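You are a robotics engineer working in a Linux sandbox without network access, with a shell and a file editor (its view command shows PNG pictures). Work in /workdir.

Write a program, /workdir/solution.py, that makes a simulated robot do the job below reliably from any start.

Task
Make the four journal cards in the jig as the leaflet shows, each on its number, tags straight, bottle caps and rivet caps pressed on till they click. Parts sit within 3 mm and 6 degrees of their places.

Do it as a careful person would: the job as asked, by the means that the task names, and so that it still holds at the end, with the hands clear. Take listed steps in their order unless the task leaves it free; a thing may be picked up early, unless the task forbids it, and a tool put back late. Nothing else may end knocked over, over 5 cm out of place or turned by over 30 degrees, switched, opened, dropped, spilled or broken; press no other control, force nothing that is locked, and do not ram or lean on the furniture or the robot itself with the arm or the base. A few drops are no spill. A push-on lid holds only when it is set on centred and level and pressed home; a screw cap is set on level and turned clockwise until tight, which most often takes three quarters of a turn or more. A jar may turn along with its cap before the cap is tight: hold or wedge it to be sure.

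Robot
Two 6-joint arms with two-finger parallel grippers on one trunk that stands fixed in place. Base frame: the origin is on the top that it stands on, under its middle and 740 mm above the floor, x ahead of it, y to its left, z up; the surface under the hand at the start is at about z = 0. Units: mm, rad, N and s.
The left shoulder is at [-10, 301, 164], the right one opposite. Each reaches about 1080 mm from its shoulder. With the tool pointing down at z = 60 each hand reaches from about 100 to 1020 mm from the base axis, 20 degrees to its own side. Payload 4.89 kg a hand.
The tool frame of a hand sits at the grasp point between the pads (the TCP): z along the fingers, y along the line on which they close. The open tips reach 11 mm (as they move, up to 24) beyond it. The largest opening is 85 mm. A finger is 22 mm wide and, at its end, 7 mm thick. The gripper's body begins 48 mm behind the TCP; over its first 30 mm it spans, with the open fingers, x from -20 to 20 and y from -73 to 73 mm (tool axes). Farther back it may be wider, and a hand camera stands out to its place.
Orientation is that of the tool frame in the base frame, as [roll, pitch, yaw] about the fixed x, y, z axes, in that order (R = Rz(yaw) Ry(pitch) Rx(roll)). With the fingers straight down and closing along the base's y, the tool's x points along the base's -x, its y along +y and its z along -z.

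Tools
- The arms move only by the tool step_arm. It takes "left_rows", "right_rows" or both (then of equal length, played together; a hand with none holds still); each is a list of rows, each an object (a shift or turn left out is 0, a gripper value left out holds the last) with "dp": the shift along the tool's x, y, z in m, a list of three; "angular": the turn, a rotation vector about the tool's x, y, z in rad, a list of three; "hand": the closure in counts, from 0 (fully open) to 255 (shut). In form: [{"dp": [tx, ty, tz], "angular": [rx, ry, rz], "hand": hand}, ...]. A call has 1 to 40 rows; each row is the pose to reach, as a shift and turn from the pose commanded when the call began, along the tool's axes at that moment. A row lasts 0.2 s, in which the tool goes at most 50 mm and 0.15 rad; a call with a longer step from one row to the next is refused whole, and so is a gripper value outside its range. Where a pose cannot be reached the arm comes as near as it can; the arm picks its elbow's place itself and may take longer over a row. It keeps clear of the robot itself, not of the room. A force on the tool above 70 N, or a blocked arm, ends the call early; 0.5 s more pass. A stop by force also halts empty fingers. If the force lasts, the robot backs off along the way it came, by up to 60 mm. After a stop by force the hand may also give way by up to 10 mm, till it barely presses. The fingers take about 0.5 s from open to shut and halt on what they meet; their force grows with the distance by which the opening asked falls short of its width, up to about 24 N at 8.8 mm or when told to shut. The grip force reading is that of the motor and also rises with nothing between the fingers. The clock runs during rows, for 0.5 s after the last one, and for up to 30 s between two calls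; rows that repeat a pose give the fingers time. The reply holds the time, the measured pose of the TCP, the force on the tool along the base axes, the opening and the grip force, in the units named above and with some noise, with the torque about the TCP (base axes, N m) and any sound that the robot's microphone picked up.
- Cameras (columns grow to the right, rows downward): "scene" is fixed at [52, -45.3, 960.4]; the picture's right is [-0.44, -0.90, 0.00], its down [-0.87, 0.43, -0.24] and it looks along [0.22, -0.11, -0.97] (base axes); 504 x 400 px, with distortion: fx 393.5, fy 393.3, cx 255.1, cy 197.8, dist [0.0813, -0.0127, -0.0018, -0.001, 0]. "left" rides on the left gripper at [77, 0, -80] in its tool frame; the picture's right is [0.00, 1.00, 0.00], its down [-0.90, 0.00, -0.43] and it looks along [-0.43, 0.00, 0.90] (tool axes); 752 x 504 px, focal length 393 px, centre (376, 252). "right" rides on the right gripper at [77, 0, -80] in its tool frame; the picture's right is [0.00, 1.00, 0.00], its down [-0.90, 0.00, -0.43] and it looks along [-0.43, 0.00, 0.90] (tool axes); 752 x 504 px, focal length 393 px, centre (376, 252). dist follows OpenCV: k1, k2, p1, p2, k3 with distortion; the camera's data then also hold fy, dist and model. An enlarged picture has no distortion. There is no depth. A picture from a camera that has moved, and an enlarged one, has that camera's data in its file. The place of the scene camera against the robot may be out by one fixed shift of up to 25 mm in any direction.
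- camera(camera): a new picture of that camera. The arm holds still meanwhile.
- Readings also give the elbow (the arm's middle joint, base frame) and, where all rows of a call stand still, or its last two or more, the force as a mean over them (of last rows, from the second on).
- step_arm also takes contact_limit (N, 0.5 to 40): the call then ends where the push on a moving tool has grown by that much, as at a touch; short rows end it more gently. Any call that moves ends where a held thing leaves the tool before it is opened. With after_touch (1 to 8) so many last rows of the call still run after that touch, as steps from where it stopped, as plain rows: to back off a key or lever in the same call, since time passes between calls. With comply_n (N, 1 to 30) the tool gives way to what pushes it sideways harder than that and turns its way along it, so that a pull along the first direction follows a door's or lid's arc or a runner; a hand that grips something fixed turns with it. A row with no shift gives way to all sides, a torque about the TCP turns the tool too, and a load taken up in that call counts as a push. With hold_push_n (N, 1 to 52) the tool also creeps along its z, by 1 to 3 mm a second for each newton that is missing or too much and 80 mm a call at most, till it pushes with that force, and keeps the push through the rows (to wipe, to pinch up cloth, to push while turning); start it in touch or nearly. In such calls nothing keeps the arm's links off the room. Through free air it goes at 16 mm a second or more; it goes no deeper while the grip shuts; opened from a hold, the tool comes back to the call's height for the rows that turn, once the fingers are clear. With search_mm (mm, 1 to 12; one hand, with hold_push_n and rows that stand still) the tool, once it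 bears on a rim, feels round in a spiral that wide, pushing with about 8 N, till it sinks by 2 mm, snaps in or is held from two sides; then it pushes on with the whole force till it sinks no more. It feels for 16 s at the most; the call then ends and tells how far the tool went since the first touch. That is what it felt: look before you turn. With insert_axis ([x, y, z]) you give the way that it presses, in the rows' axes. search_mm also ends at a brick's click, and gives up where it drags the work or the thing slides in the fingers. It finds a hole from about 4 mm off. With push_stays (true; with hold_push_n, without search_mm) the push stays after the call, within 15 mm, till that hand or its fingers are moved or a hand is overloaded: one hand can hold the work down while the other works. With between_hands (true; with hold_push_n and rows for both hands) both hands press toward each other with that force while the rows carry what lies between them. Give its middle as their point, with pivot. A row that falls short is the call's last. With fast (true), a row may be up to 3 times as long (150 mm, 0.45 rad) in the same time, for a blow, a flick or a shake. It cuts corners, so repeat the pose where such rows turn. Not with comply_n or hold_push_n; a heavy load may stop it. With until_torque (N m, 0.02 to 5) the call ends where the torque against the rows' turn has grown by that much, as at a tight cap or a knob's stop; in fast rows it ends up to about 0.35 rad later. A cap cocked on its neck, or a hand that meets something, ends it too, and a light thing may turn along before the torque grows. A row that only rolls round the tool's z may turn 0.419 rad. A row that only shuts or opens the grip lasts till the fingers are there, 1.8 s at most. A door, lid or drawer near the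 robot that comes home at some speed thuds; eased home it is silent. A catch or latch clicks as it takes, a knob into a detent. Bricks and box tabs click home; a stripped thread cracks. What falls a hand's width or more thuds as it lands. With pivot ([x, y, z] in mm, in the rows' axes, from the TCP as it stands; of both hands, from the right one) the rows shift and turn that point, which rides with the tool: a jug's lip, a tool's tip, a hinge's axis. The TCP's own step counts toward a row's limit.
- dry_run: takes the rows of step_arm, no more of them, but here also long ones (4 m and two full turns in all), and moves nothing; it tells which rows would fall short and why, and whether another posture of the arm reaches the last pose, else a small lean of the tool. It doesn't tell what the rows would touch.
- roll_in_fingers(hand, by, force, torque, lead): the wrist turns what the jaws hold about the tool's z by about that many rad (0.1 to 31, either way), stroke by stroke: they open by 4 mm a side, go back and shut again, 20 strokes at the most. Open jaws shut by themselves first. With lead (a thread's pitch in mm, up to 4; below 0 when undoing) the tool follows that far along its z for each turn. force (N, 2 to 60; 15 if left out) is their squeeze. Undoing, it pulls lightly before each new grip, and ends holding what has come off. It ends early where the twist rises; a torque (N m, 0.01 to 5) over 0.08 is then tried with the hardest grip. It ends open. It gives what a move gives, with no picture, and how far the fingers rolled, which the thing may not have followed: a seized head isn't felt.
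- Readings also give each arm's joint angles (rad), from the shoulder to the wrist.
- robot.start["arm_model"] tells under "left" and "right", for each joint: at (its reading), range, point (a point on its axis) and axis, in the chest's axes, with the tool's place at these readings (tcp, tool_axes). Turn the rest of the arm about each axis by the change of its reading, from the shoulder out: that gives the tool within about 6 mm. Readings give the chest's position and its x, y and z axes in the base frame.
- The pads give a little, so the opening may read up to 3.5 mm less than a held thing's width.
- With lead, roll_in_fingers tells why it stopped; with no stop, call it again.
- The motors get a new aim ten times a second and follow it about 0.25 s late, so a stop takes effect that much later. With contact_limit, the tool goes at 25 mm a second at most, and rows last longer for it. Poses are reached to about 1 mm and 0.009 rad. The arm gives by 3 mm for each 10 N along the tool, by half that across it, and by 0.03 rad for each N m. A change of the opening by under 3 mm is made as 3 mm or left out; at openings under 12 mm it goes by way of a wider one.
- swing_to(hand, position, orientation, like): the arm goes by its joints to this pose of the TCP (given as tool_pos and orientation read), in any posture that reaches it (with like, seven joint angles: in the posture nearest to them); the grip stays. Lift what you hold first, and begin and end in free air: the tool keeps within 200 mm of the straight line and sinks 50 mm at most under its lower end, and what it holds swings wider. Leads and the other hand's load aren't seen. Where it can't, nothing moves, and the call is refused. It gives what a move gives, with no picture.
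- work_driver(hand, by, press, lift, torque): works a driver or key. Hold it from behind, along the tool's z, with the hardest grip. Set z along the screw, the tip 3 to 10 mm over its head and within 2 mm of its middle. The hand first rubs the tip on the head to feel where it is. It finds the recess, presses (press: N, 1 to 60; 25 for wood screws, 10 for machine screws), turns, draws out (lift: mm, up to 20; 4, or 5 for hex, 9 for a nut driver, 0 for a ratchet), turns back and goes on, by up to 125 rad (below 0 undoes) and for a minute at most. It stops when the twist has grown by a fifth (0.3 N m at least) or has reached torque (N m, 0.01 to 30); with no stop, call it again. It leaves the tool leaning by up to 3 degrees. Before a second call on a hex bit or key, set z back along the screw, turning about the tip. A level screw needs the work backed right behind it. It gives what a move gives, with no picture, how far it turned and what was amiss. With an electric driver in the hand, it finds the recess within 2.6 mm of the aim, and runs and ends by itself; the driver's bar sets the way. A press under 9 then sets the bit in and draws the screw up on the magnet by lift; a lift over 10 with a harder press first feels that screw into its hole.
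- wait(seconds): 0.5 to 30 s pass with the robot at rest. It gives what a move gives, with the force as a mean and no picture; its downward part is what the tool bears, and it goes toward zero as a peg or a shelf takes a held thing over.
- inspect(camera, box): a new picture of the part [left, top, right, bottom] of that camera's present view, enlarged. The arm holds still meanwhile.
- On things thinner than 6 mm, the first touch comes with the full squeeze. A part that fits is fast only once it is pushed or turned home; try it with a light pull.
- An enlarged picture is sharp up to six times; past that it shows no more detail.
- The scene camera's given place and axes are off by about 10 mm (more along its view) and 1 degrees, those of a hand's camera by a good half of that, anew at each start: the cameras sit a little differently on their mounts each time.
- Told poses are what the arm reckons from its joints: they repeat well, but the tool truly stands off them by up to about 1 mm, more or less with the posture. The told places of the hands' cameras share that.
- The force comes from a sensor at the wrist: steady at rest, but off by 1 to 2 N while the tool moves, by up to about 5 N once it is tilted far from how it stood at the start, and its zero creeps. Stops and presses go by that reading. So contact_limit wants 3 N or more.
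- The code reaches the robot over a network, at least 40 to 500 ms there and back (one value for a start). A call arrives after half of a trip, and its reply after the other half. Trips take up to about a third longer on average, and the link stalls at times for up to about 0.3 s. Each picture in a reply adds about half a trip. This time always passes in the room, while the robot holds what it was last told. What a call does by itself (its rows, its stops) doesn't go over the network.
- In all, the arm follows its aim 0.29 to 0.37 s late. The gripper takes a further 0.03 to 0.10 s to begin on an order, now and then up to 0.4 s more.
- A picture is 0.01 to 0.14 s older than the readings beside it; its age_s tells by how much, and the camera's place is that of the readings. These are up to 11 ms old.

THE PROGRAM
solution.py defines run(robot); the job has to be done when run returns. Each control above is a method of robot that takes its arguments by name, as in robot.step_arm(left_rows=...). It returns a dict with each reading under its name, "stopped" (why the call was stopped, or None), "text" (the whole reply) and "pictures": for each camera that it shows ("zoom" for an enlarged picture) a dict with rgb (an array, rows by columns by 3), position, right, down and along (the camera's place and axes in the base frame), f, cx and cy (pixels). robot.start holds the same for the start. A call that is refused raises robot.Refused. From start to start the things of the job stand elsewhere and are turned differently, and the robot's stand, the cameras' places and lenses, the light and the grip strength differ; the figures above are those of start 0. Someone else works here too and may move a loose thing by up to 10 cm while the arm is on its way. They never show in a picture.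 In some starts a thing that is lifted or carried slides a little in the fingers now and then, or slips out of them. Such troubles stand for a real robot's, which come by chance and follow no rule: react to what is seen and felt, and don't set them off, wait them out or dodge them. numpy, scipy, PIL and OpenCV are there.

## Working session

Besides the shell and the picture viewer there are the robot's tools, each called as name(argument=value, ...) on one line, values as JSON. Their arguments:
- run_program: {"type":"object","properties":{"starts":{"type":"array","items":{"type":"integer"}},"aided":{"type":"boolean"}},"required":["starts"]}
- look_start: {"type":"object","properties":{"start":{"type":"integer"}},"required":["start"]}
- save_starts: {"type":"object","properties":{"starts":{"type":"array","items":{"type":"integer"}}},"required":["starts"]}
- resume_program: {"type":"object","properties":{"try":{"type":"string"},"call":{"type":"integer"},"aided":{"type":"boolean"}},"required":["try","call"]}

Start 0 reads:
time_s: 0.0
left_tool_pos: [560.4, -27.5, 318.1]
left_orientation: [3.141, 0.0, -3.14]
left_force: [0.0, 0.0, 0.0]
left_moment: [0.0, 0.0, 0.0]
left_finger_gap: 85.1
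left_finger_force: 0.1
left_joint angles: [0.529, 0.401, 0.0, 1.157, 1.559, 1.571, 0.529]
left_elbow: [200.1, 330.0, 555.1]
right_tool_pos: [337.8, -333.2, 270.7]
right_orientation: [3.14, 0.0, 3.141]
right_force: [0.0, 0.0, 0.0]
right_moment: [0.0, 0.0, 0.0]
right_finger_gap: 85.1
right_finger_force: 0.0
right_joint angles: [-0.176, -0.583, 0.0, 2.169, 1.587, 1.569, -0.176]
right_elbow: [-169.2, -372.0, 518.9]
chest position: [-0.0, 0.0, 163.9]
chest axes: [[1.0, 0.0004, 0.0], [-0.0004, 1.0, 0.0], [0.0, 0.0, 1.0]]
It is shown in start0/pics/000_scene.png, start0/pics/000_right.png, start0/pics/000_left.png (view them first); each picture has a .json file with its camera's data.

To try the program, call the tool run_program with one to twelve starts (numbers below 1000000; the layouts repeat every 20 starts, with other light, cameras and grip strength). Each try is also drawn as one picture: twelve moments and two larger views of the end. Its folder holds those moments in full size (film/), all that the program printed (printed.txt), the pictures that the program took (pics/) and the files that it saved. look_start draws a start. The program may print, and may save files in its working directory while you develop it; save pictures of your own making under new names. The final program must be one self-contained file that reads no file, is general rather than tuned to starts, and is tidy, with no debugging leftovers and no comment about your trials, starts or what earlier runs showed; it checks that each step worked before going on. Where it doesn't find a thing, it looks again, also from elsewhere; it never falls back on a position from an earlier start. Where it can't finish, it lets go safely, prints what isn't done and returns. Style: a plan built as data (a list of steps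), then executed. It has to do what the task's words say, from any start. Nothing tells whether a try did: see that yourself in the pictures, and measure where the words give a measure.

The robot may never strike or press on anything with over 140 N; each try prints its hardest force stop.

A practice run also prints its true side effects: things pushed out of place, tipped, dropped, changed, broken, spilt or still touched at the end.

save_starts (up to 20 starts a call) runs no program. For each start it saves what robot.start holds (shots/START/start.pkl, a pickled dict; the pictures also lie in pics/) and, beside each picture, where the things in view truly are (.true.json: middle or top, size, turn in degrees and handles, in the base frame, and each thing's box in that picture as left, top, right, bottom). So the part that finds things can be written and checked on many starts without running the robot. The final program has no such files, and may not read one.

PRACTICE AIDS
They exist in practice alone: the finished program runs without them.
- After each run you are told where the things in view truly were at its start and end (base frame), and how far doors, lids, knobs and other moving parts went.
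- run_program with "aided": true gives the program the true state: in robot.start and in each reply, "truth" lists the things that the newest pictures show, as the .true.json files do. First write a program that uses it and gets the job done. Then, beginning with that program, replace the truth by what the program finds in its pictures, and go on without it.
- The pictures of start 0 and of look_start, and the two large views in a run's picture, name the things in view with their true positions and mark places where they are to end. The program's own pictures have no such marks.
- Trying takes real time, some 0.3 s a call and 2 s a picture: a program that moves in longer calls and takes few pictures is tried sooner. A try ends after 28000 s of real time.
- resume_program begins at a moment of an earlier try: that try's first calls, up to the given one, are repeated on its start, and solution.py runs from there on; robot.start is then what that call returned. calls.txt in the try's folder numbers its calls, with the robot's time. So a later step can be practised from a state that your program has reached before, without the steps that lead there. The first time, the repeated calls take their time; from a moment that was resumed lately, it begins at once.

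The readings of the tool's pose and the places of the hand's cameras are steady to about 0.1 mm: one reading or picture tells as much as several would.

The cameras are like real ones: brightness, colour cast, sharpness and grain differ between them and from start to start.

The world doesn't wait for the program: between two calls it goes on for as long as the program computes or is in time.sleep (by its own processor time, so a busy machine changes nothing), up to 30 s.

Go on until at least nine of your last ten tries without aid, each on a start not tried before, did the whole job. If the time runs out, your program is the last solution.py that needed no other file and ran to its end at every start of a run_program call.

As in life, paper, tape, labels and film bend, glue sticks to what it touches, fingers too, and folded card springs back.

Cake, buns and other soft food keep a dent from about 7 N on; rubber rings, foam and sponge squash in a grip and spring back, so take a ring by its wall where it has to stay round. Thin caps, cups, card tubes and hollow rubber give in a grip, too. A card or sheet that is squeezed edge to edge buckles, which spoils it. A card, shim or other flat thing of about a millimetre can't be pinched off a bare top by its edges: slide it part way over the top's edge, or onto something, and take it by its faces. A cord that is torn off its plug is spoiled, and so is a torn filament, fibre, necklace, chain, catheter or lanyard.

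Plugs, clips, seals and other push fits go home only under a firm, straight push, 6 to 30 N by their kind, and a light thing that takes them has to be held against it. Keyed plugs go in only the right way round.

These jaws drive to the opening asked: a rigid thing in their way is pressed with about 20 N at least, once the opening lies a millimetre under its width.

```bash
cd /workdir; ls -laR . | head -50; cat start0/pics/*.json; nproc; free -g; python3 --version
```

```text
.:
total 16
drwxr-xr-x  4 agent agent 4096 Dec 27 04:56 .
drwxr-xr-x 22 root  root  4096 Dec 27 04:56 ..
drwxr-xr-x  2 agent agent 4096 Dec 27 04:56 pics
drwxr-xr-x  3 agent agent 4096 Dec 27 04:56 start0

./pics:
total 8
drwxr-xr-x 2 agent agent 4096 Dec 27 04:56 .
drwxr-xr-x 4 agent agent 4096 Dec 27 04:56 ..

./start0:
total 12
drwxr-xr-x 3 agent agent 4096 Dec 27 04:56 .
drwxr-xr-x 4 agent agent 4096 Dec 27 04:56 ..
drwxr-xr-x 2 agent agent 4096 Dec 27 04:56 pics

./start0/pics:
total 1416
drwxr-xr-x 2 agent agent   4096 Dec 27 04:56 .
drwxr-xr-x 3 agent agent   4096 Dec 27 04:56 ..
-rw-r--r-- 1 agent agent    190 Jan  1  1970 000_left.json
-rw-r--r-- 1 agent agent 546159 Jan  1  1970 000_left.png
-rw-r--r-- 1 agent agent    195 Jan  1  1970 000_right.json
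-rw-r--r-- 1 agent agent 522007 Jan  1  1970 000_right.png
-rw-r--r-- 1 agent agent    274 Jan  1  1970 000_scene.json
-rw-r--r-- 1 agent agent 353107 Jan  1  1970 000_scene.png
{"position": [484.0, -27.7, 397.2], "right": [0.0006, 1.0, -0.0027], "down": [0.9024, 0.0006, 0.431], "along": [0.431, -0.0026, -0.9024], "f": 393.3, "cx": 376.0, "cy": 252.0, "age_s": 0.12}{"position": [260.8, -333.2, 350.3], "right": [0.0009, 1.0, -0.0011], "down": [0.9022, -0.0003, 0.4311], "along": [0.4311, -0.0014, -0.9022], "f": 393.3, "cx": 376.0, "cy": 252.0, "age_s": 0.105}{"position": [52.0, -45.3, 960.4], "right": [-0.4393, -0.8983, 0.0], "down": [-0.8713, 0.4261, -0.2434], "along": [0.2186, -0.1069, -0.9699], "f": 393.5, "cx": 255.1, "cy": 197.8, "fy": 393.3, "dist": [0.0813, -0.0127, -0.0018, -0.001, 0], "model": "radial", "age_s": 0.112}2
               total        used        free      shared  buff/cache   available
Mem:               3           0           3           0           0           3
Swap:              0           0           0
Python 3.13.15
```

View /workdir/start0/pics/000_scene.png

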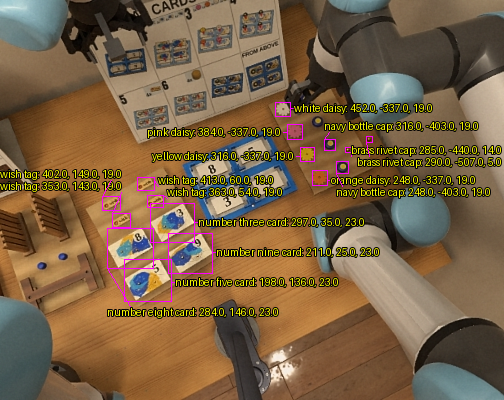

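View /workdir/start0/pics/000_right.png

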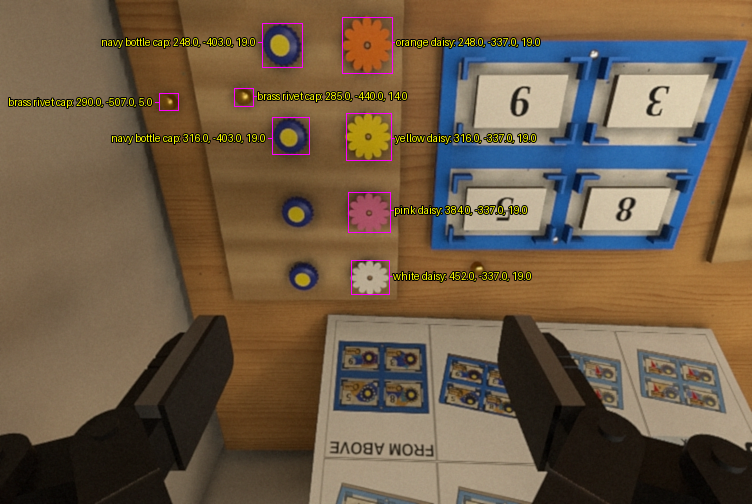

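View /workdir/start0/pics/000_left.png

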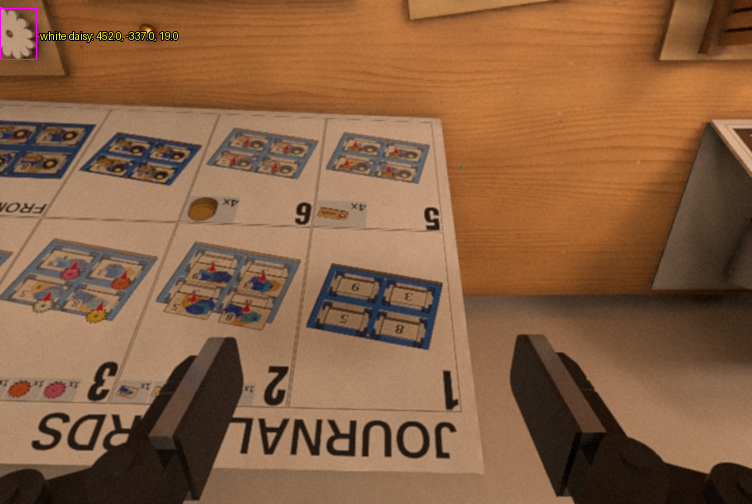

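save_starts(starts=[0,1,2,3,4,5,6,7,8,9,10,11,12,13,14,15,16,17,18,19])

```text
shots/0: start.pkl, pics/000_scene.true.json, pics/000_right.true.json, pics/000_left.true.json
shots/1: start.pkl, pics/000_scene.true.json, pics/000_right.true.json, pics/000_left.true.json
shots/2: start.pkl, pics/000_scene.true.json, pics/000_right.true.json, pics/000_left.true.json
shots/3: start.pkl, pics/000_scene.true.json, pics/000_right.true.json, pics/000_left.true.json
shots/4: start.pkl, pics/000_scene.true.json, pics/000_right.true.json, pics/000_left.true.json
shots/5: start.pkl, pics/000_scene.true.json, pics/000_right.true.json, pics/000_left.true.json
shots/6: start.pkl, pics/000_scene.true.json, pics/000_right.true.json, pics/000_left.true.json
shots/7: start.pkl, pics/000_scene.true.json, pics/000_right.true.json, pics/000_left.true.json
shots/8: start.pkl, pics/000_scene.true.json, pics/000_right.true.json, pics/000_left.true.json
shots/9: start.pkl, pics/000_scene.true.json, pics/000_right.true.json, pics/000_left.true.json
shots/10: start.pkl, pics/000_scene.true.json, pics/000_right.true.json, pics/000_left.true.json
shots/11: start.pkl, pics/000_scene.true.json, pics/000_right.true.json, pics/000_left.true.json
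shots/12: start.pkl, pics/000_scene.true.json, pics/000_right.true.json, pics/000_left.true.json
shots/13: start.pkl, pics/000_scene.true.json, pics/000_right.true.json, pics/000_left.true.json
shots/14: start.pkl, pics/000_scene.true.json, pics/000_right.true.json, pics/000_left.true.json
shots/15: start.pkl, pics/000_scene.true.json, pics/000_right.true.json, pics/000_left.true.json
shots/16: start.pkl, pics/000_scene.true.json, pics/000_right.true.json, pics/000_left.true.json
shots/17: start.pkl, pics/000_scene.true.json, pics/000_right.true.json, pics/000_left.true.json
shots/18: start.pkl, pics/000_scene.true.json, pics/000_right.true.json, pics/000_left.true.json
shots/19: start.pkl, pics/000_scene.true.json, pics/000_right.true.json, pics/000_left.true.json
```

look_start(start=1)

```text
time_s: 0.0
left_tool_pos: [475.2, 6.6, 270.8]
left_orientation: [3.141, 0.0, 3.141]
left_force: [0.0, 0.0, 0.0]
left_moment: [0.0, 0.0, 0.0]
left_finger_gap: 85.3
left_finger_force: 0.1
left_joint angles: [0.553, 0.199, 0.0, 1.546, 1.745, 1.571, 0.553]
left_elbow: [128.2, 370.0, 580.8]
right_tool_pos: [328.5, -343.0, 290.9]
right_orientation: [-3.14, 0.002, 3.141]
right_force: [0.0, 0.0, 0.0]
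right_moment: [0.0, 0.0, 0.0]
right_finger_gap: 85.3
right_finger_force: 0.1
right_joint angles: [-0.222, -0.62, 0.0, 2.133, 1.515, 1.571, -0.222]
right_elbow: [-178.8, -358.9, 509.9]
chest position: [0.0, -0.1, 163.9]
chest axes: [[1.0, 0.0004, 0.0], [-0.0004, 1.0, 0.0], [0.0, 0.0, 1.0]]
pictures: runs/002_start1/pics/000_scene.png, runs/002_start1/pics/000_right.png, runs/002_start1/pics/000_left.png
```

```bash
cd /workdir; ls -R shots/0; for c in scene right left; do cat shots/0/pics/000_$c.true.json; echo; done; python3 -c "
import pickle
d=pickle.load(open('shots/0/start.pkl','rb'))
for k,v in d.items():
    if k=='pictures':
        for c,p in v.items(): print(c,{a:(b if a!='rgb' else b.shape) for a,b in p.items()})
    else: print(k,':',v)
"; pip list 2>/dev/null
```

```text
shots/0:
pics
start.pkl

shots/0/pics:
000_left.json
000_left.png
000_left.true.json
000_right.json
000_right.png
000_right.true.json
000_scene.json
000_scene.png
000_scene.true.json
{"time_s": 0.0, "things": [{"name": "number eight card", "centre": [284.0, 146.0, 23.0], "size": [88.0, 56.0, 11.0], "yaw": -83.0, "tilt": 0, "foot_top_z": [17.0, 28.0], "box": [107, 228, 153, 268]}, {"name": "yellow daisy", "centre": [316.0, -337.0, 19.0], "size": [38.0, 38.0, 3.0], "yaw": -90.0, "tilt": 0, "foot_top_z": [17.0, 20.0], "box": [300, 147, 314, 161]}, {"name": "wish tag", "centre": [353.0, 143.0, 19.0], "size": [38.0, 18.0, 3.0], "yaw": -83.0, "tilt": 0, "foot_top_z": [17.0, 20.0], "box": [112, 213, 130, 227]}, {"name": "number five card", "centre": [198.0, 136.0, 23.0], "size": [88.0, 56.0, 11.0], "yaw": -83.0, "tilt": 0, "foot_top_z": [17.0, 28.0], "box": [124, 259, 171, 301]}, {"name": "white daisy", "centre": [452.0, -337.0, 19.0], "size": [38.0, 38.0, 3.0], "yaw": -90.0, "tilt": 0, "foot_top_z":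 [17.0, 20.0], "box": [275, 102, 290, 116]}, {"name": "wish tag", "centre": [363.0, 54.0, 19.0], "size": [38.0, 18.0, 3.0], "yaw": -83.0, "tilt": 0, "foot_top_z": [17.0, 20.0], "box": [147, 195, 163, 207]}, {"name": "number three card", "centre": [297.0, 35.0, 23.0], "size": [88.0, 56.0, 11.0], "yaw": -83.0, "tilt": 0, "foot_top_z": [17.0, 28.0], "box": [150, 203, 194, 242]}, {"name": "orange daisy", "centre": [248.0, -337.0, 19.0], "size": [38.0, 38.0, 3.0], "yaw": -90.0, "tilt": 0, "foot_top_z": [17.0, 20.0], "box": [312, 170, 327, 185]}, {"name": "wish tag", "centre": [402.0, 149.0, 19.0], "size": [38.0, 18.0, 3.0], "yaw": -83.0, "tilt": 0, "foot_top_z": [17.0, 20.0], "box": [102, 196, 120, 210]}, {"name": "number nine card", "centre": [211.0, 25.0, 23.0], "size": [88.0, 56.0, 11.0], "yaw": -83.0, "tilt": 0, "foot_top_z": [17.0, 28.0], "box": [168, 233, 212, 273]}, {"name": "pink daisy", "centre": [384.0, -337.0, 19.0], "size": [38.0, 38.0, 3.0], "yaw": -90.0, "tilt": 0, "foot_top_z": [17.0, 20.0], "box": [287, 124, 302, 139]}, {"name": "wish tag", "centre": [413.0, 60.0, 19.0], "size": [38.0, 18.0, 3.0], "yaw": -83.0, "tilt": 0, "foot_top_z": [17.0, 20.0], "box": [137, 177, 154, 190]}, {"name": "navy bottle cap", "centre": [248.0, -403.0, 19.0], "size": [29.0, 29.0, 8.0], "yaw": -90.0, "tilt": 0, "foot_top_z": [15.0, 23.0], "box": [336, 161, 348, 173]}, {"name": "brass rivet cap", "centre": [285.0, -440.0, 14.0], "size": [13.0, 13.0, 10.0], "yaw": -152.0, "tilt": 0, "foot_top_z": [9.0, 19.0], "box": [345, 147, 351, 152]}, {"name": "navy bottle cap", "centre": [316.0, -403.0, 19.0], "size": [29.0, 29.0, 8.0], "yaw": -90.0, "tilt": 0, "foot_top_z": [15.0, 23.0], "box": [324, 139, 335, 150]}, {"name": "brass rivet cap", "centre": [290.0, -507.0, 5.0], "size": [13.0, 13.0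, 10.0], "yaw": -166.0, "tilt": 0, "foot_top_z": [0.0, 10.0], "box": [366, 136, 372, 142]}]}
{"time_s": 0.0, "things": [{"name": "number eight card", "centre": [284.0, 146.0, 23.0], "size": [88.0, 56.0, 11.0], "yaw": -83.0, "tilt": 0, "foot_top_z": [17.0, 28.0]}, {"name": "yellow daisy", "centre": [316.0, -337.0, 19.0], "size": [38.0, 38.0, 3.0], "yaw": -90.0, "tilt": 0, "foot_top_z": [17.0, 20.0], "box": [346, 113, 391, 160]}, {"name": "wish tag", "centre": [353.0, 143.0, 19.0], "size": [38.0, 18.0, 3.0], "yaw": -83.0, "tilt": 0, "foot_top_z": [17.0, 20.0]}, {"name": "number five card", "centre": [198.0, 136.0, 23.0], "size": [88.0, 56.0, 11.0], "yaw": -83.0, "tilt": 0, "foot_top_z": [17.0, 28.0]}, {"name": "white daisy", "centre": [452.0, -337.0, 19.0], "size": [38.0, 38.0, 3.0], "yaw": -90.0, "tilt": 0, "foot_top_z": [17.0, 20.0], "box": [351, 260, 389, 294]}, {"name": "wish tag", "centre": [363.0, 54.0, 19.0], "size": [38.0, 18.0, 3.0], "yaw": -83.0, "tilt": 0, "foot_top_z": [17.0, 20.0]}, {"name": "number three card", "centre": [297.0, 35.0, 23.0], "size": [88.0, 56.0, 11.0], "yaw": -83.0, "tilt": 0, "foot_top_z": [17.0, 28.0]}, {"name": "orange daisy", "centre": [248.0, -337.0, 19.0], "size": [38.0, 38.0, 3.0], "yaw": -90.0, "tilt": 0, "foot_top_z": [17.0, 20.0], "box": [342, 17, 392, 73]}, {"name": "wish tag", "centre": [402.0, 149.0, 19.0], "size": [38.0, 18.0, 3.0], "yaw": -83.0, "tilt": 0, "foot_top_z": [17.0, 20.0]}, {"name": "number nine card", "centre": [211.0, 25.0, 23.0], "size": [88.0, 56.0, 11.0], "yaw": -83.0, "tilt": 0, "foot_top_z": [17.0, 28.0]}, {"name": "pink daisy", "centre": [384.0, -337.0, 19.0], "size": [38.0, 38.0, 3.0], "yaw": -90.0, "tilt": 0, "foot_top_z": [17.0, 20.0], "box": [348, 192, 390, 232]}, {"name": "wish tag", "centre": [413.0, 60.0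, 19.0], "size": [38.0, 18.0, 3.0], "yaw": -83.0, "tilt": 0, "foot_top_z": [17.0, 20.0]}, {"name": "navy bottle cap", "centre": [248.0, -403.0, 19.0], "size": [29.0, 29.0, 8.0], "yaw": -90.0, "tilt": 0, "foot_top_z": [15.0, 23.0], "box": [262, 23, 302, 67]}, {"name": "brass rivet cap", "centre": [285.0, -440.0, 14.0], "size": [13.0, 13.0, 10.0], "yaw": -152.0, "tilt": 0, "foot_top_z": [9.0, 19.0], "box": [234, 88, 253, 106]}, {"name": "navy bottle cap", "centre": [316.0, -403.0, 19.0], "size": [29.0, 29.0, 8.0], "yaw": -90.0, "tilt": 0, "foot_top_z": [15.0, 23.0], "box": [272, 117, 309, 154]}, {"name": "brass rivet cap", "centre": [290.0, -507.0, 5.0], "size": [13.0, 13.0, 10.0], "yaw": -166.0, "tilt": 0, "foot_top_z": [0.0, 10.0], "box": [159, 93, 178, 110]}]}
{"time_s": 0.0, "things": [{"name": "number eight card", "centre": [284.0, 146.0, 23.0], "size": [88.0, 56.0, 11.0], "yaw": -83.0, "tilt": 0, "foot_top_z": [17.0, 28.0]}, {"name": "yellow daisy", "centre": [316.0, -337.0, 19.0], "size": [38.0, 38.0, 3.0], "yaw": -90.0, "tilt": 0, "foot_top_z": [17.0, 20.0]}, {"name": "wish tag", "centre": [353.0, 143.0, 19.0], "size": [38.0, 18.0, 3.0], "yaw": -83.0, "tilt": 0, "foot_top_z": [17.0, 20.0]}, {"name": "number five card", "centre": [198.0, 136.0, 23.0], "size": [88.0, 56.0, 11.0], "yaw": -83.0, "tilt": 0, "foot_top_z": [17.0, 28.0]}, {"name": "white daisy", "centre": [452.0, -337.0, 19.0], "size": [38.0, 38.0, 3.0], "yaw": -90.0, "tilt": 0, "foot_top_z": [17.0, 20.0], "box": [0, 8, 36, 59]}, {"name": "wish tag", "centre": [363.0, 54.0, 19.0], "size": [38.0, 18.0, 3.0], "yaw": -83.0, "tilt": 0, "foot_top_z": [17.0, 20.0]}, {"name": "number three card", "centre": [297.0, 35.0, 23.0], "size": [88.0, 56.0, 11.0], "yaw": -83.0, "tilt": 0, "foot_top_z": [17.0, 28.0]}, {"name":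 "orange daisy", "centre": [248.0, -337.0, 19.0], "size": [38.0, 38.0, 3.0], "yaw": -90.0, "tilt": 0, "foot_top_z": [17.0, 20.0]}, {"name": "wish tag", "centre": [402.0, 149.0, 19.0], "size": [38.0, 18.0, 3.0], "yaw": -83.0, "tilt": 0, "foot_top_z": [17.0, 20.0]}, {"name": "number nine card", "centre": [211.0, 25.0, 23.0], "size": [88.0, 56.0, 11.0], "yaw": -83.0, "tilt": 0, "foot_top_z": [17.0, 28.0]}, {"name": "pink daisy", "centre": [384.0, -337.0, 19.0], "size": [38.0, 38.0, 3.0], "yaw": -90.0, "tilt": 0, "foot_top_z": [17.0, 20.0]}, {"name": "wish tag", "centre": [413.0, 60.0, 19.0], "size": [38.0, 18.0, 3.0], "yaw": -83.0, "tilt": 0, "foot_top_z": [17.0, 20.0]}, {"name": "navy bottle cap", "centre": [248.0, -403.0, 19.0], "size": [29.0, 29.0, 8.0], "yaw": -90.0, "tilt": 0, "foot_top_z": [15.0, 23.0]}, {"name": "brass rivet cap", "centre": [285.0, -440.0, 14.0], "size": [13.0, 13.0, 10.0], "yaw": -152.0, "tilt": 0, "foot_top_z": [9.0, 19.0]}, {"name": "navy bottle cap", "centre": [316.0, -403.0, 19.0], "size": [29.0, 29.0, 8.0], "yaw": -90.0, "tilt": 0, "foot_top_z": [15.0, 23.0]}, {"name": "brass rivet cap", "centre": [290.0, -507.0, 5.0], "size": [13.0, 13.0, 10.0], "yaw": -166.0, "tilt": 0, "foot_top_z": [0.0, 10.0]}]}
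stopped : None
text : time_s: 0.0
left_tool_pos: [560.4, -27.5, 318.1]
left_orientation: [3.141, 0.0, -3.14]
left_force: [0.0, 0.0, 0.0]
left_moment: [0.0, 0.0, 0.0]
left_finger_gap: 85.1
left_finger_force: 0.1
left_joint angles: [0.529, 0.401, 0.0, 1.157, 1.559, 1.571, 0.529]
left_elbow: [200.1, 330.0, 555.1]
right_tool_pos: [337.8, -333.2, 270.7]
right_orientation: [3.14, 0.0, 3.141]
right_force: [0.0, 0.0, 0.0]
right_moment: [0.0, 0.0, 0.0]
right_finger_gap: 85.1
right_finger_force: 0.0
right_joint angles: [-0.176, -0.583, 0.0, 2.169, 1.587, 1.569, -0.176]
right_elbow: [-169.2, -372.0, 518.9]
chest position: [-0.0, 0.0, 163.9]
chest axes: [[1.0, 0.0004, 0.0], [-0.0004, 1.0, 0.0], [0.0, 0.0, 1.0]]
time_s : 0.0
left_tool_pos : [560.4, -27.5, 318.1]
left_orientation : [3.141, 0.0, -3.14]
left_force : [0.0, 0.0, 0.0]
left_moment : [0.0, 0.0, 0.0]
left_finger_gap : 85.1
left_finger_force : 0.1
left_joint angles : [0.529, 0.401, 0.0, 1.157, 1.559, 1.571, 0.529]
left_elbow : [200.1, 330.0, 555.1]
right_tool_pos : [337.8, -333.2, 270.7]
right_orientation : [3.14, 0.0, 3.141]
right_force : [0.0, 0.0, 0.0]
right_moment : [0.0, 0.0, 0.0]
right_finger_gap : 85.1
right_finger_force : 0.0
right_joint angles : [-0.176, -0.583, 0.0, 2.169, 1.587, 1.569, -0.176]
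right_elbow : [-169.2, -372.0, 518.9]
chest position : [-0.0, 0.0, 163.9]
chest axes : [[1.0, 0.0004, 0.0], [-0.0004, 1.0, 0.0], [0.0, 0.0, 1.0]]
scene {'position': array([ 52. , -45.3, 960.4]), 'right': array([-0.4393, -0.8983,  0.    ]), 'down': array([-0.8713,  0.4261, -0.2434]), 'along': array([ 0.2186, -0.1069, -0.9699]), 'f': 393.5, 'cx': 255.1, 'cy': 197.8, 'fy': 393.3, 'dist': array([ 0.0813, -0.0127, -0.0018, -0.001 ,  0.    ]), 'model': 'radial', 'age_s': 0.112, 'rgb': (400, 504, 3)}
right {'position': array([ 260.8, -333.2,  350.3]), 'right': array([ 9.0e-04,  1.0e+00, -1.1e-03]), 'down': array([ 9.022e-01, -3.000e-04,  4.311e-01]), 'along': array([ 0.4311, -0.0014, -0.9022]), 'f': 393.3, 'cx': 376.0, 'cy': 252.0, 'age_s': 0.105, 'rgb': (504, 752, 3)}
left {'position': array([484. , -27.7, 397.2]), 'right': array([ 6.0e-04,  1.0e+00, -2.7e-03]), 'down': array([9.024e-01, 6.000e-04, 4.310e-01]), 'along': array([ 0.431 , -0.0026, -0.9024]), 'f': 393.3, 'cx': 376.0, 'cy': 252.0, 'age_s': 0.12, 'rgb': (504, 752, 3)}
arm_model : {'left': {'at': [0.52866, 0.40073, 0.0, 1.15785, 1.55875, 1.57045, 0.52936], 'range': [[-2.96706, 2.96706], [-1.65806, 1.95477], [0.0, 0.0], [0.03491, 2.86234], [-1.15192, 4.76475], [-2.96706, 2.96706], [-3.05433, 3.05433]], 'point': [[60.0, 420.0, 0.0], [-9.6, 300.8, 0.0], [-9.6, 300.8, 0.0], [199.6, 330.3, 391.4], [538.1, 132.6, 396.2], [474.0, 23.0, 396.2], [560.4, -27.5, 296.2]], 'axis': [[0.0, 0.0, -1.0], [0.5044, 0.8635, 0.0], [0.0, 0.0, 0.0], [0.5044, 0.8635, 0.0], [-0.5044, -0.8635, 0.0], [0.8635, -0.5044, 0.0002], [0.0, 0.0005, 1.0]], 'slides': [False, False, False, False, False, False, False], 'tcp': [560.4, -27.6, 154.1], 'tool_axes': [[-1.0, -0.0007, 0.0], [-0.0007, 1.0, -0.0005], [0.0, -0.0005, -1.0]]}, 'right': {'at': [-0.17663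, -0.58259, 0.0, 2.16962, 1.58703, 1.56975, -0.17698], 'range': [[-2.96706, 2.96706], [-1.65806, 1.95477], [0.0, 0.0], [0.03491, 2.86234], [-1.15192, 4.76475], [-2.96706, 2.96706], [-3.05433, 3.05433]], 'point': [[60.0, -420.0, 0.0], [84.3, -284.1, 0.0], [84.3, -284.1, 0.0], [-169.0, -372.0, 354.9], [216.9, -440.9, 348.6], [239.2, -315.9, 348.6], [337.7, -333.3, 248.6]], 'axis': [[0.0, 0.0, 1.0], [0.1758, 0.9844, 0.0], [0.0, 0.0, 0.0], [0.1758, 0.9844, 0.0], [-0.1758, -0.9844, 0.0], [-0.9844, 0.1758, -0.0002], [0.0003, 0.001, -1.0]], 'slides': [False, False, False, False, False, False, False], 'tcp': [337.7, -333.2, 106.6], 'tool_axes': [[-1.0, -0.0002, -0.0003], [-0.0002, 1.0, 0.001], [0.0003, 0.001, -1.0]]}}
```

View /workdir/runs/002_start1/pics/000_scene.png

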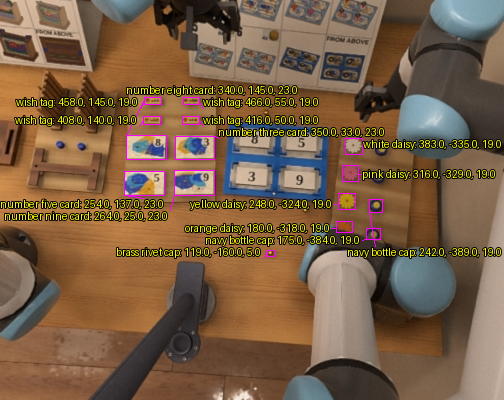

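View /workdir/runs/002_start1/pics/000_right.png

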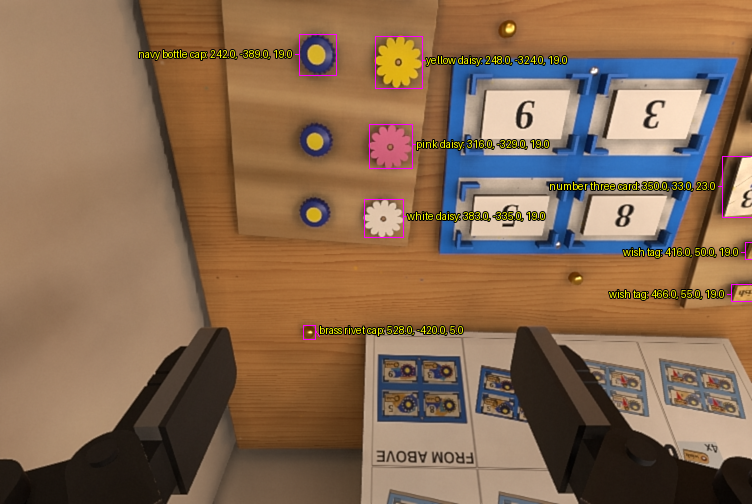

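```bash
cd /workdir; mkdir -p tmp; python3 -c "
import pickle,numpy as np
from PIL import Image
ims=[pickle.load(open(f'shots/{i}/start.pkl','rb'))['pictures']['scene']['rgb'] for i in range(20)]
for k in range(2):
    rows=[np.hstack([ims[min(19,k*12+r*4+c)] for c in range(4)]) for r in range(3 if k==0 else 2)]
    Image.fromarray(np.vstack(rows)).save(f'tmp/m{k}.png')
import json
for i in range(20):
    t=json.load(open(f'shots/{i}/pics/000_scene.true.json'))['things']
    d=pickle.load(open(f'shots/{i}/start.pkl','rb'))
    print(i,'L',d['left_tool_pos'],'R',d['right_tool_pos'],'cam',d['pictures']['scene']['position'])
    print('   ','; '.join(f\"{x['name'].replace('number ','').replace(' card','').replace('brass ','').replace('navy ','')[:6]} {x['centre'][0]:.0f},{x['centre'][1]:.0f},{x['centre'][2]:.0f}/{x['yaw']:.0f}\" for x in sorted(t,key=lambda x:x['name']) if ('eight' in x['name'] or 'rivet' in x['name'] or 'yellow' in x['name'])))
"
```

```text
0 L [560.4, -27.5, 318.1] R [337.8, -333.2, 270.7] cam [ 52.  -45.3 960.4]
    rivet  285,-440,14/-152; rivet  290,-507,5/-166; eight 284,146,23/-83; yellow 316,-337,19/-90
1 L [475.2, 6.6, 270.8] R [328.5, -343.0, 290.9] cam [ -31.5 -131.6 1022.1]
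    rivet  528,-420,5/73; rivet  119,-160,5/22; eight 340,145,23/-85; yellow 248,-324,19/-95
2 L [474.0, -16.8, 300.6] R [311.0, -359.1, 339.2] cam [ 91.7 -15.8 984.8]
    rivet  472,-248,5/79; eight 356,151,23/-91; yellow 316,-337,19/-90
3 L [474.8, -12.3, 259.9] R [322.6, -348.9, 258.7] cam [108.9 295.8 829.6]
    rivet  493,-183,5/70; rivet  490,-282,5/-145; eight 279,137,23/-87; yellow 316,-337,19/-90
4 L [474.7, -2.5, 279.7] R [289.8, -376.7, 328.2] cam [ 72.8  95.7 990.5]
    rivet  528,-446,5/47; rivet  457,-121,5/-88; eight 289,141,23/-85; yellow 281,-353,19/-94
5 L [466.9, -84.2, 348.5] R [150.7, -665.7, 317.0] cam [ 105.1 -130.6  955.3]
    rivet  420,-671,14/-95; rivet  147,-638,5/-38; eight 312,-45,23/-96; yellow 325,-563,19/-85
6 L [466.3, -88.2, 263.0] R [308.5, -361.4, 331.2] cam [ 94.  559.7 584.7]
    rivet  206,-250,5/-172; rivet  473,-190,5/-113; eight 222,143,23/-90; yellow 241,-340,19/-86
7 L [559.4, -39.4, 312.0] R [330.2, -340.9, 272.3] cam [ 93.1  56.3 982.3]
    rivet  163,-195,5/-20; rivet  445,-525,5/75; eight 347,150,23/-94; yellow 325,-324,19/-92
8 L [385.4, -52.1, 312.7] R [157.0, -670.6, 326.9] cam [-95.1 -72.8 823.3]
    rivet  212,-425,5/-17; rivet  442,-665,5/-108; eight 314,-144,23/-94; yellow 235,-652,19/-96
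9 L [560.3, -26.3, 325.4] R [264.3, -654.0, 290.6] cam [ 111.5 -120.4 1015.4]
    rivet  567,-673,5/-81; rivet  308,-670,14/58; eight 365,-59,23/-94; yellow 335,-565,19/-90
10 L [385.7, -44.1, 342.9] R [148.2, -663.7, 330.4] cam [-78.  -54.6 824.4]
    rivet  495,-532,5/148; rivet  423,-769,14/41; eight 337,-139,23/-91; yellow 316,-637,19/-90
11 L [384.3, -57.0, 327.3] R [384.2, -452.8, 242.6] cam [  1.5  75.  818.5]
    rivet  465,-583,5/103; rivet  173,-717,5/-175; eight 355,-151,23/-88; yellow 316,-637,19/-90
12 L [473.6, -30.4, 245.3] R [288.1, -377.8, 341.9] cam [-79.3 -32.3 813.1]
    rivet  593,-434,5/72; eight 371,137,23/-90; yellow 296,-358,19/-87
13 L [472.2, -46.1, 278.1] R [161.0, -674.6, 335.7] cam [-82.5 -50.  817.9]
    rivet  411,-801,5/-41; rivet  318,-747,14/31; eight 343,-154,23/-96; yellow 276,-631,19/-89
14 L [557.1, -64.1, 310.9] R [152.6, -667.6, 303.3] cam [ 93.6 452.5 347. ]
    rivet  631,-759,5/-12; rivet  97,-611,5/71; eight 322,-150,23/-92; yellow 316,-637,19/-90
15 L [560.4, -26.9, 321.6] R [335.7, -336.1, 335.6] cam [  77.8  -17.3 1028.3]
    rivet  612,-435,5/159; rivet  226,-210,5/42; eight 350,156,23/-91; yellow 301,-323,19/-92
16 L [388.0, -7.3, 346.3] R [299.2, -368.7, 333.6] cam [ 85.3 -51.6 995.1]
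    rivet  169,-149,5/-61; rivet  492,-325,5/111; eight 355,161,23/-93; yellow 280,-354,19/-81
17 L [472.5, -48.1, 275.7] R [318.1, -352.8, 255.3] cam [  85.8 -120.4 1039.3]
    rivet  463,-218,5/99; rivet  191,-171,5/-12; eight 342,156,23/-91; yellow 316,-337,19/-90
18 L [474.7, 5.4, 287.1] R [343.4, -328.1, 324.4] cam [ 51.   36.  986.1]
    rivet  285,-454,14/28; rivet  454,-507,5/173; eight 368,151,23/-92; yellow 316,-337,19/-90
19 L [560.9, 18.6, 256.8] R [346.2, -325.2, 341.2] cam [ 63.8  43.4 975.3]
    rivet  147,-124,5/-132; rivet  478,-476,14/-137; eight 338,146,23/-93; yellow 322,-346,19/-91
```

View /workdir/tmp/m0.png

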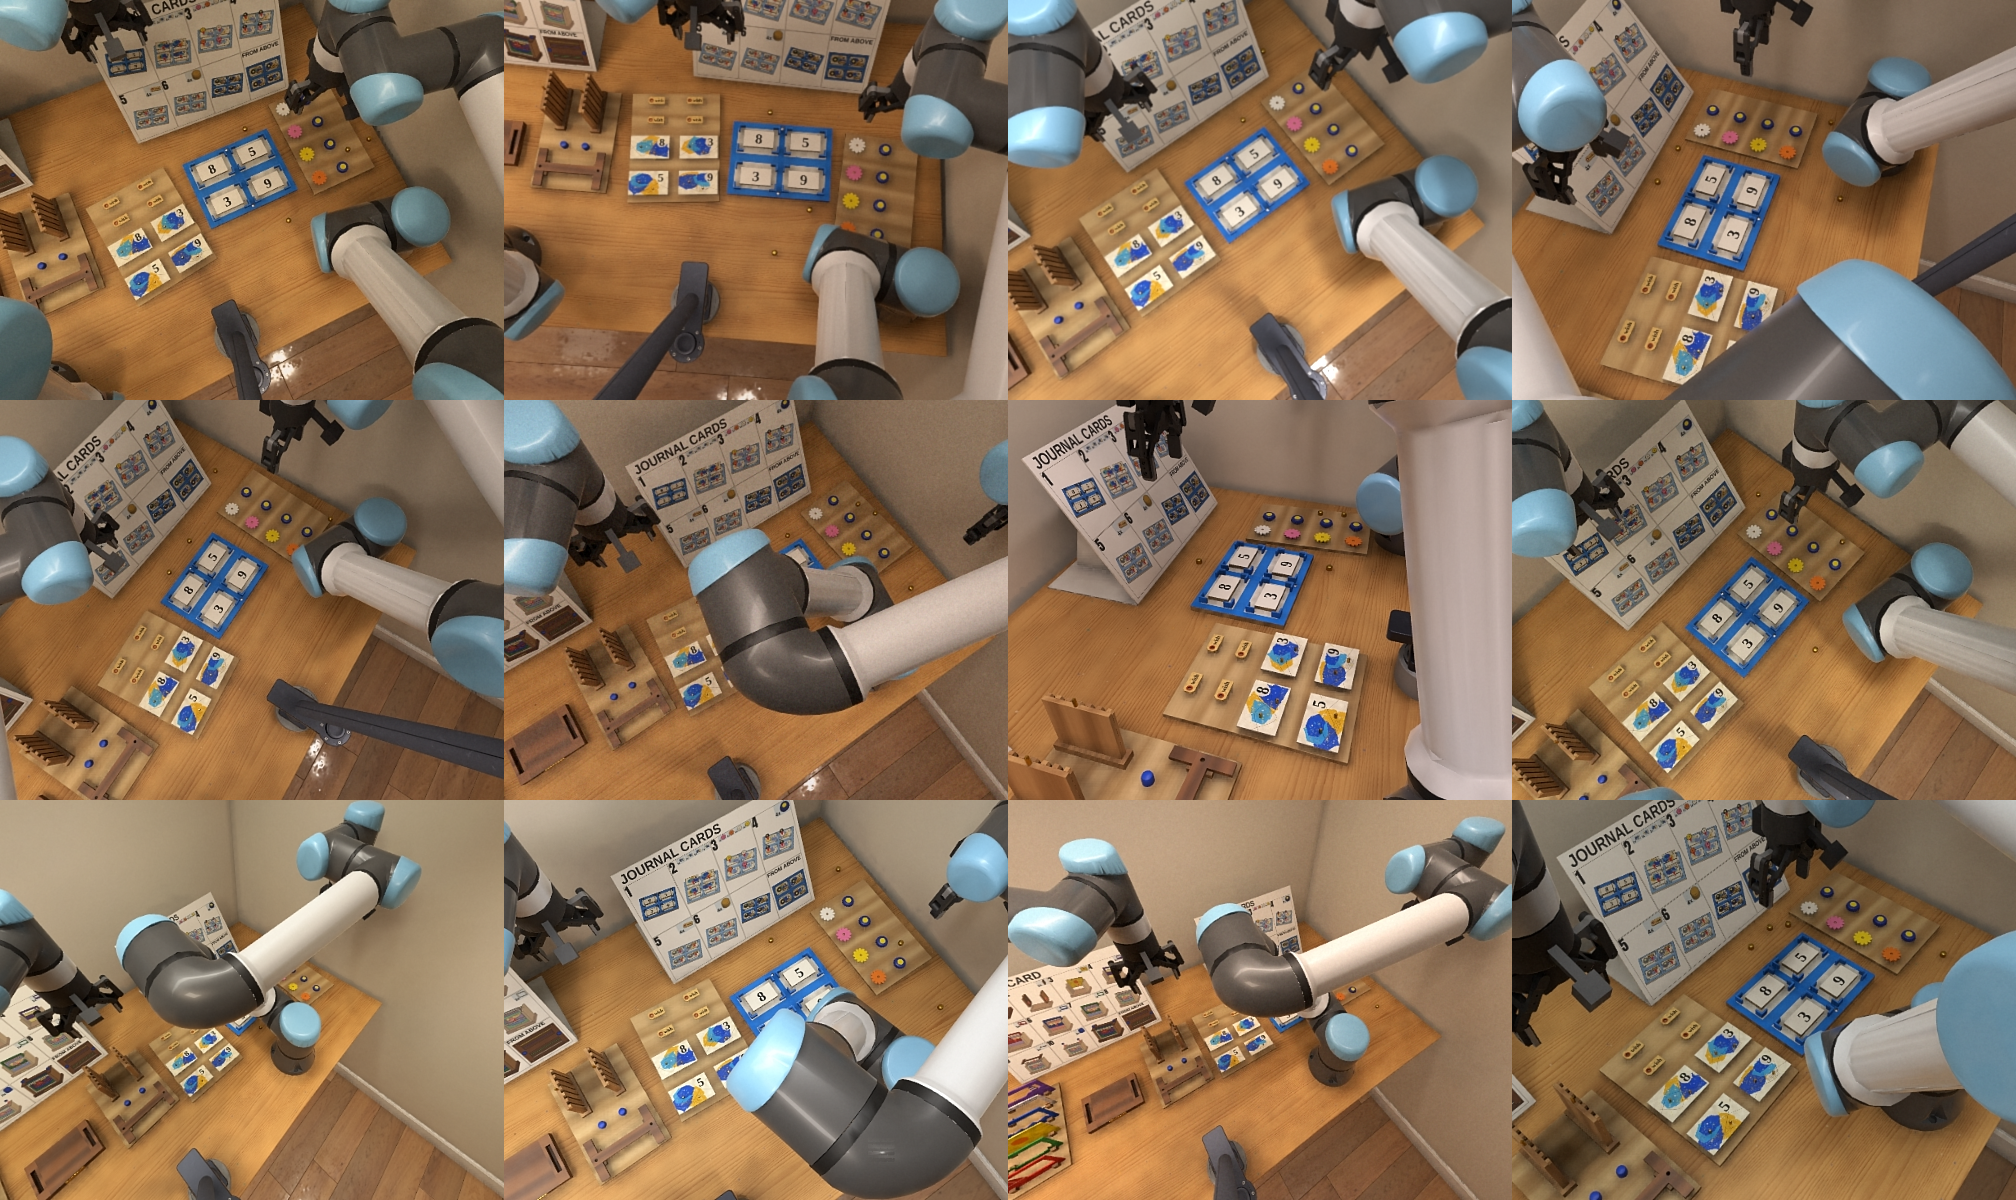

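View /workdir/tmp/m1.png

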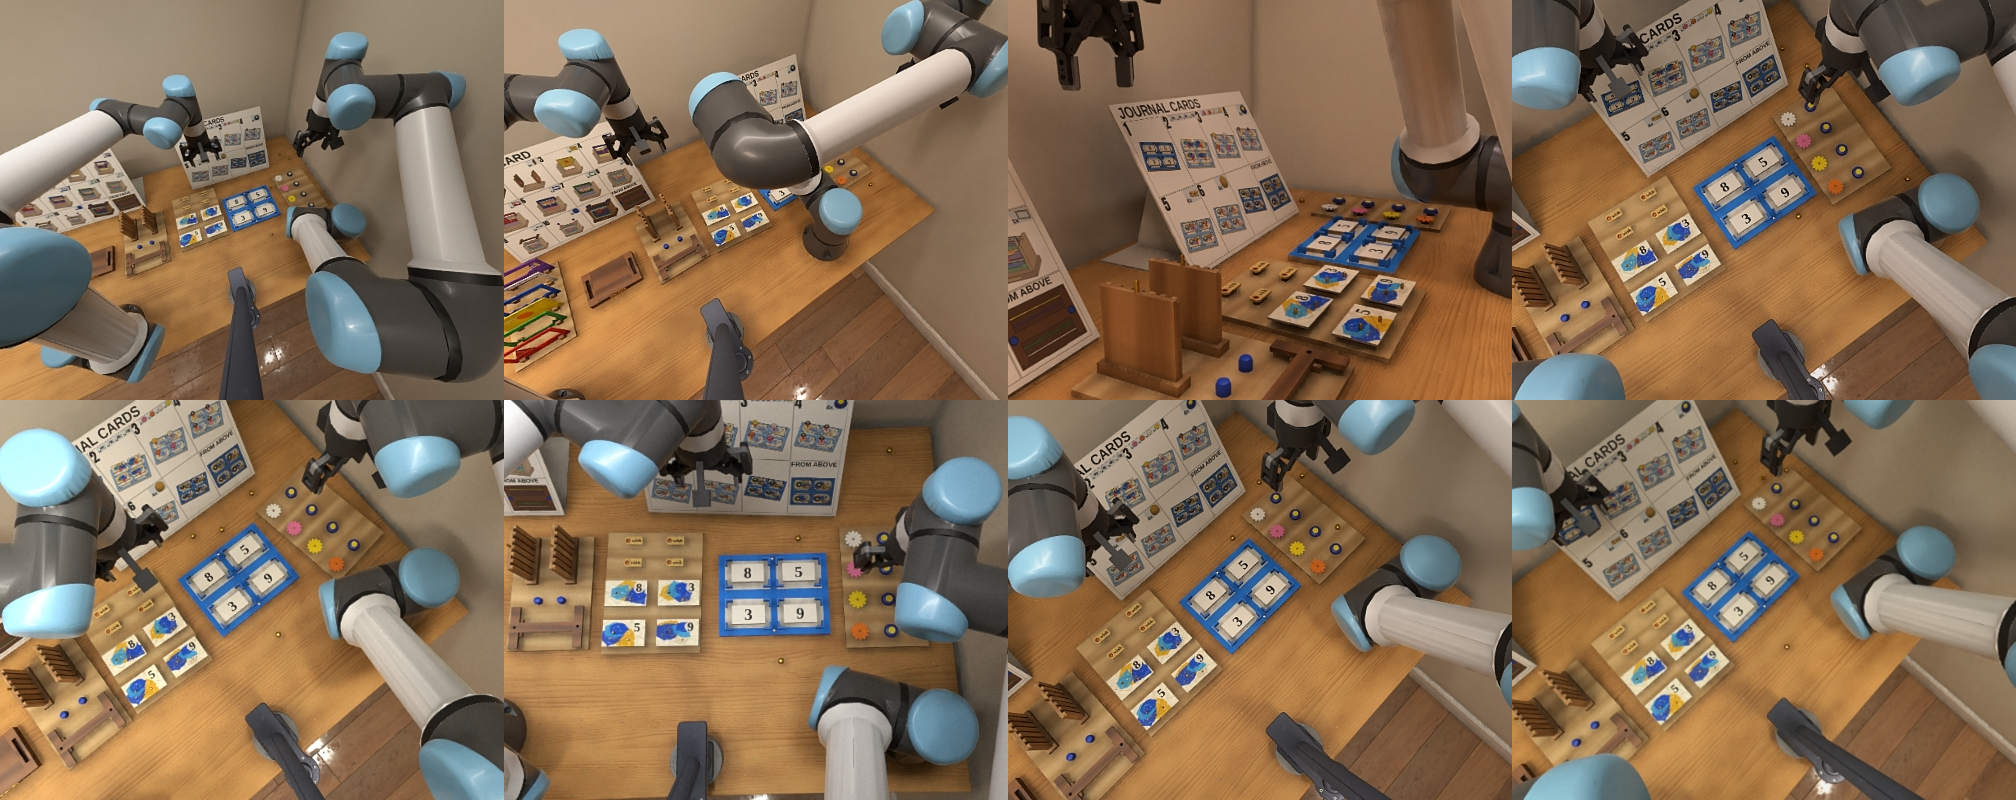

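```bash
cd /workdir; python3 -c "
import pickle,numpy as np
from PIL import Image
ims=[pickle.load(open(f'shots/{i}/start.pkl','rb'))['pictures']['right']['rgb'] for i in range(20)]
rows=[np.hstack([ims[r*4+c] for c in range(4)]) for r in range(5)]
Image.fromarray(np.vstack(rows)).resize((2000,1675)).save(f'tmp/m2.png')
"; python3 -c "import cv2,scipy,numpy;print(cv2.__version__,scipy.__version__,numpy.__version__)"; python3 -c "import matplotlib" ; python3 -c "import mujoco"; python3 -c "import torch"
```

```text
4.12.0 1.16.1 2.3.5Traceback (most recent call last):
  File "<string>", line 1, in <module>
    import matplotlib
ModuleNotFoundError: No module named 'matplotlib'
Traceback (most recent call last):
  File "<string>", line 1, in <module>
    import torch
ModuleNotFoundError: No module named 'torch'
```

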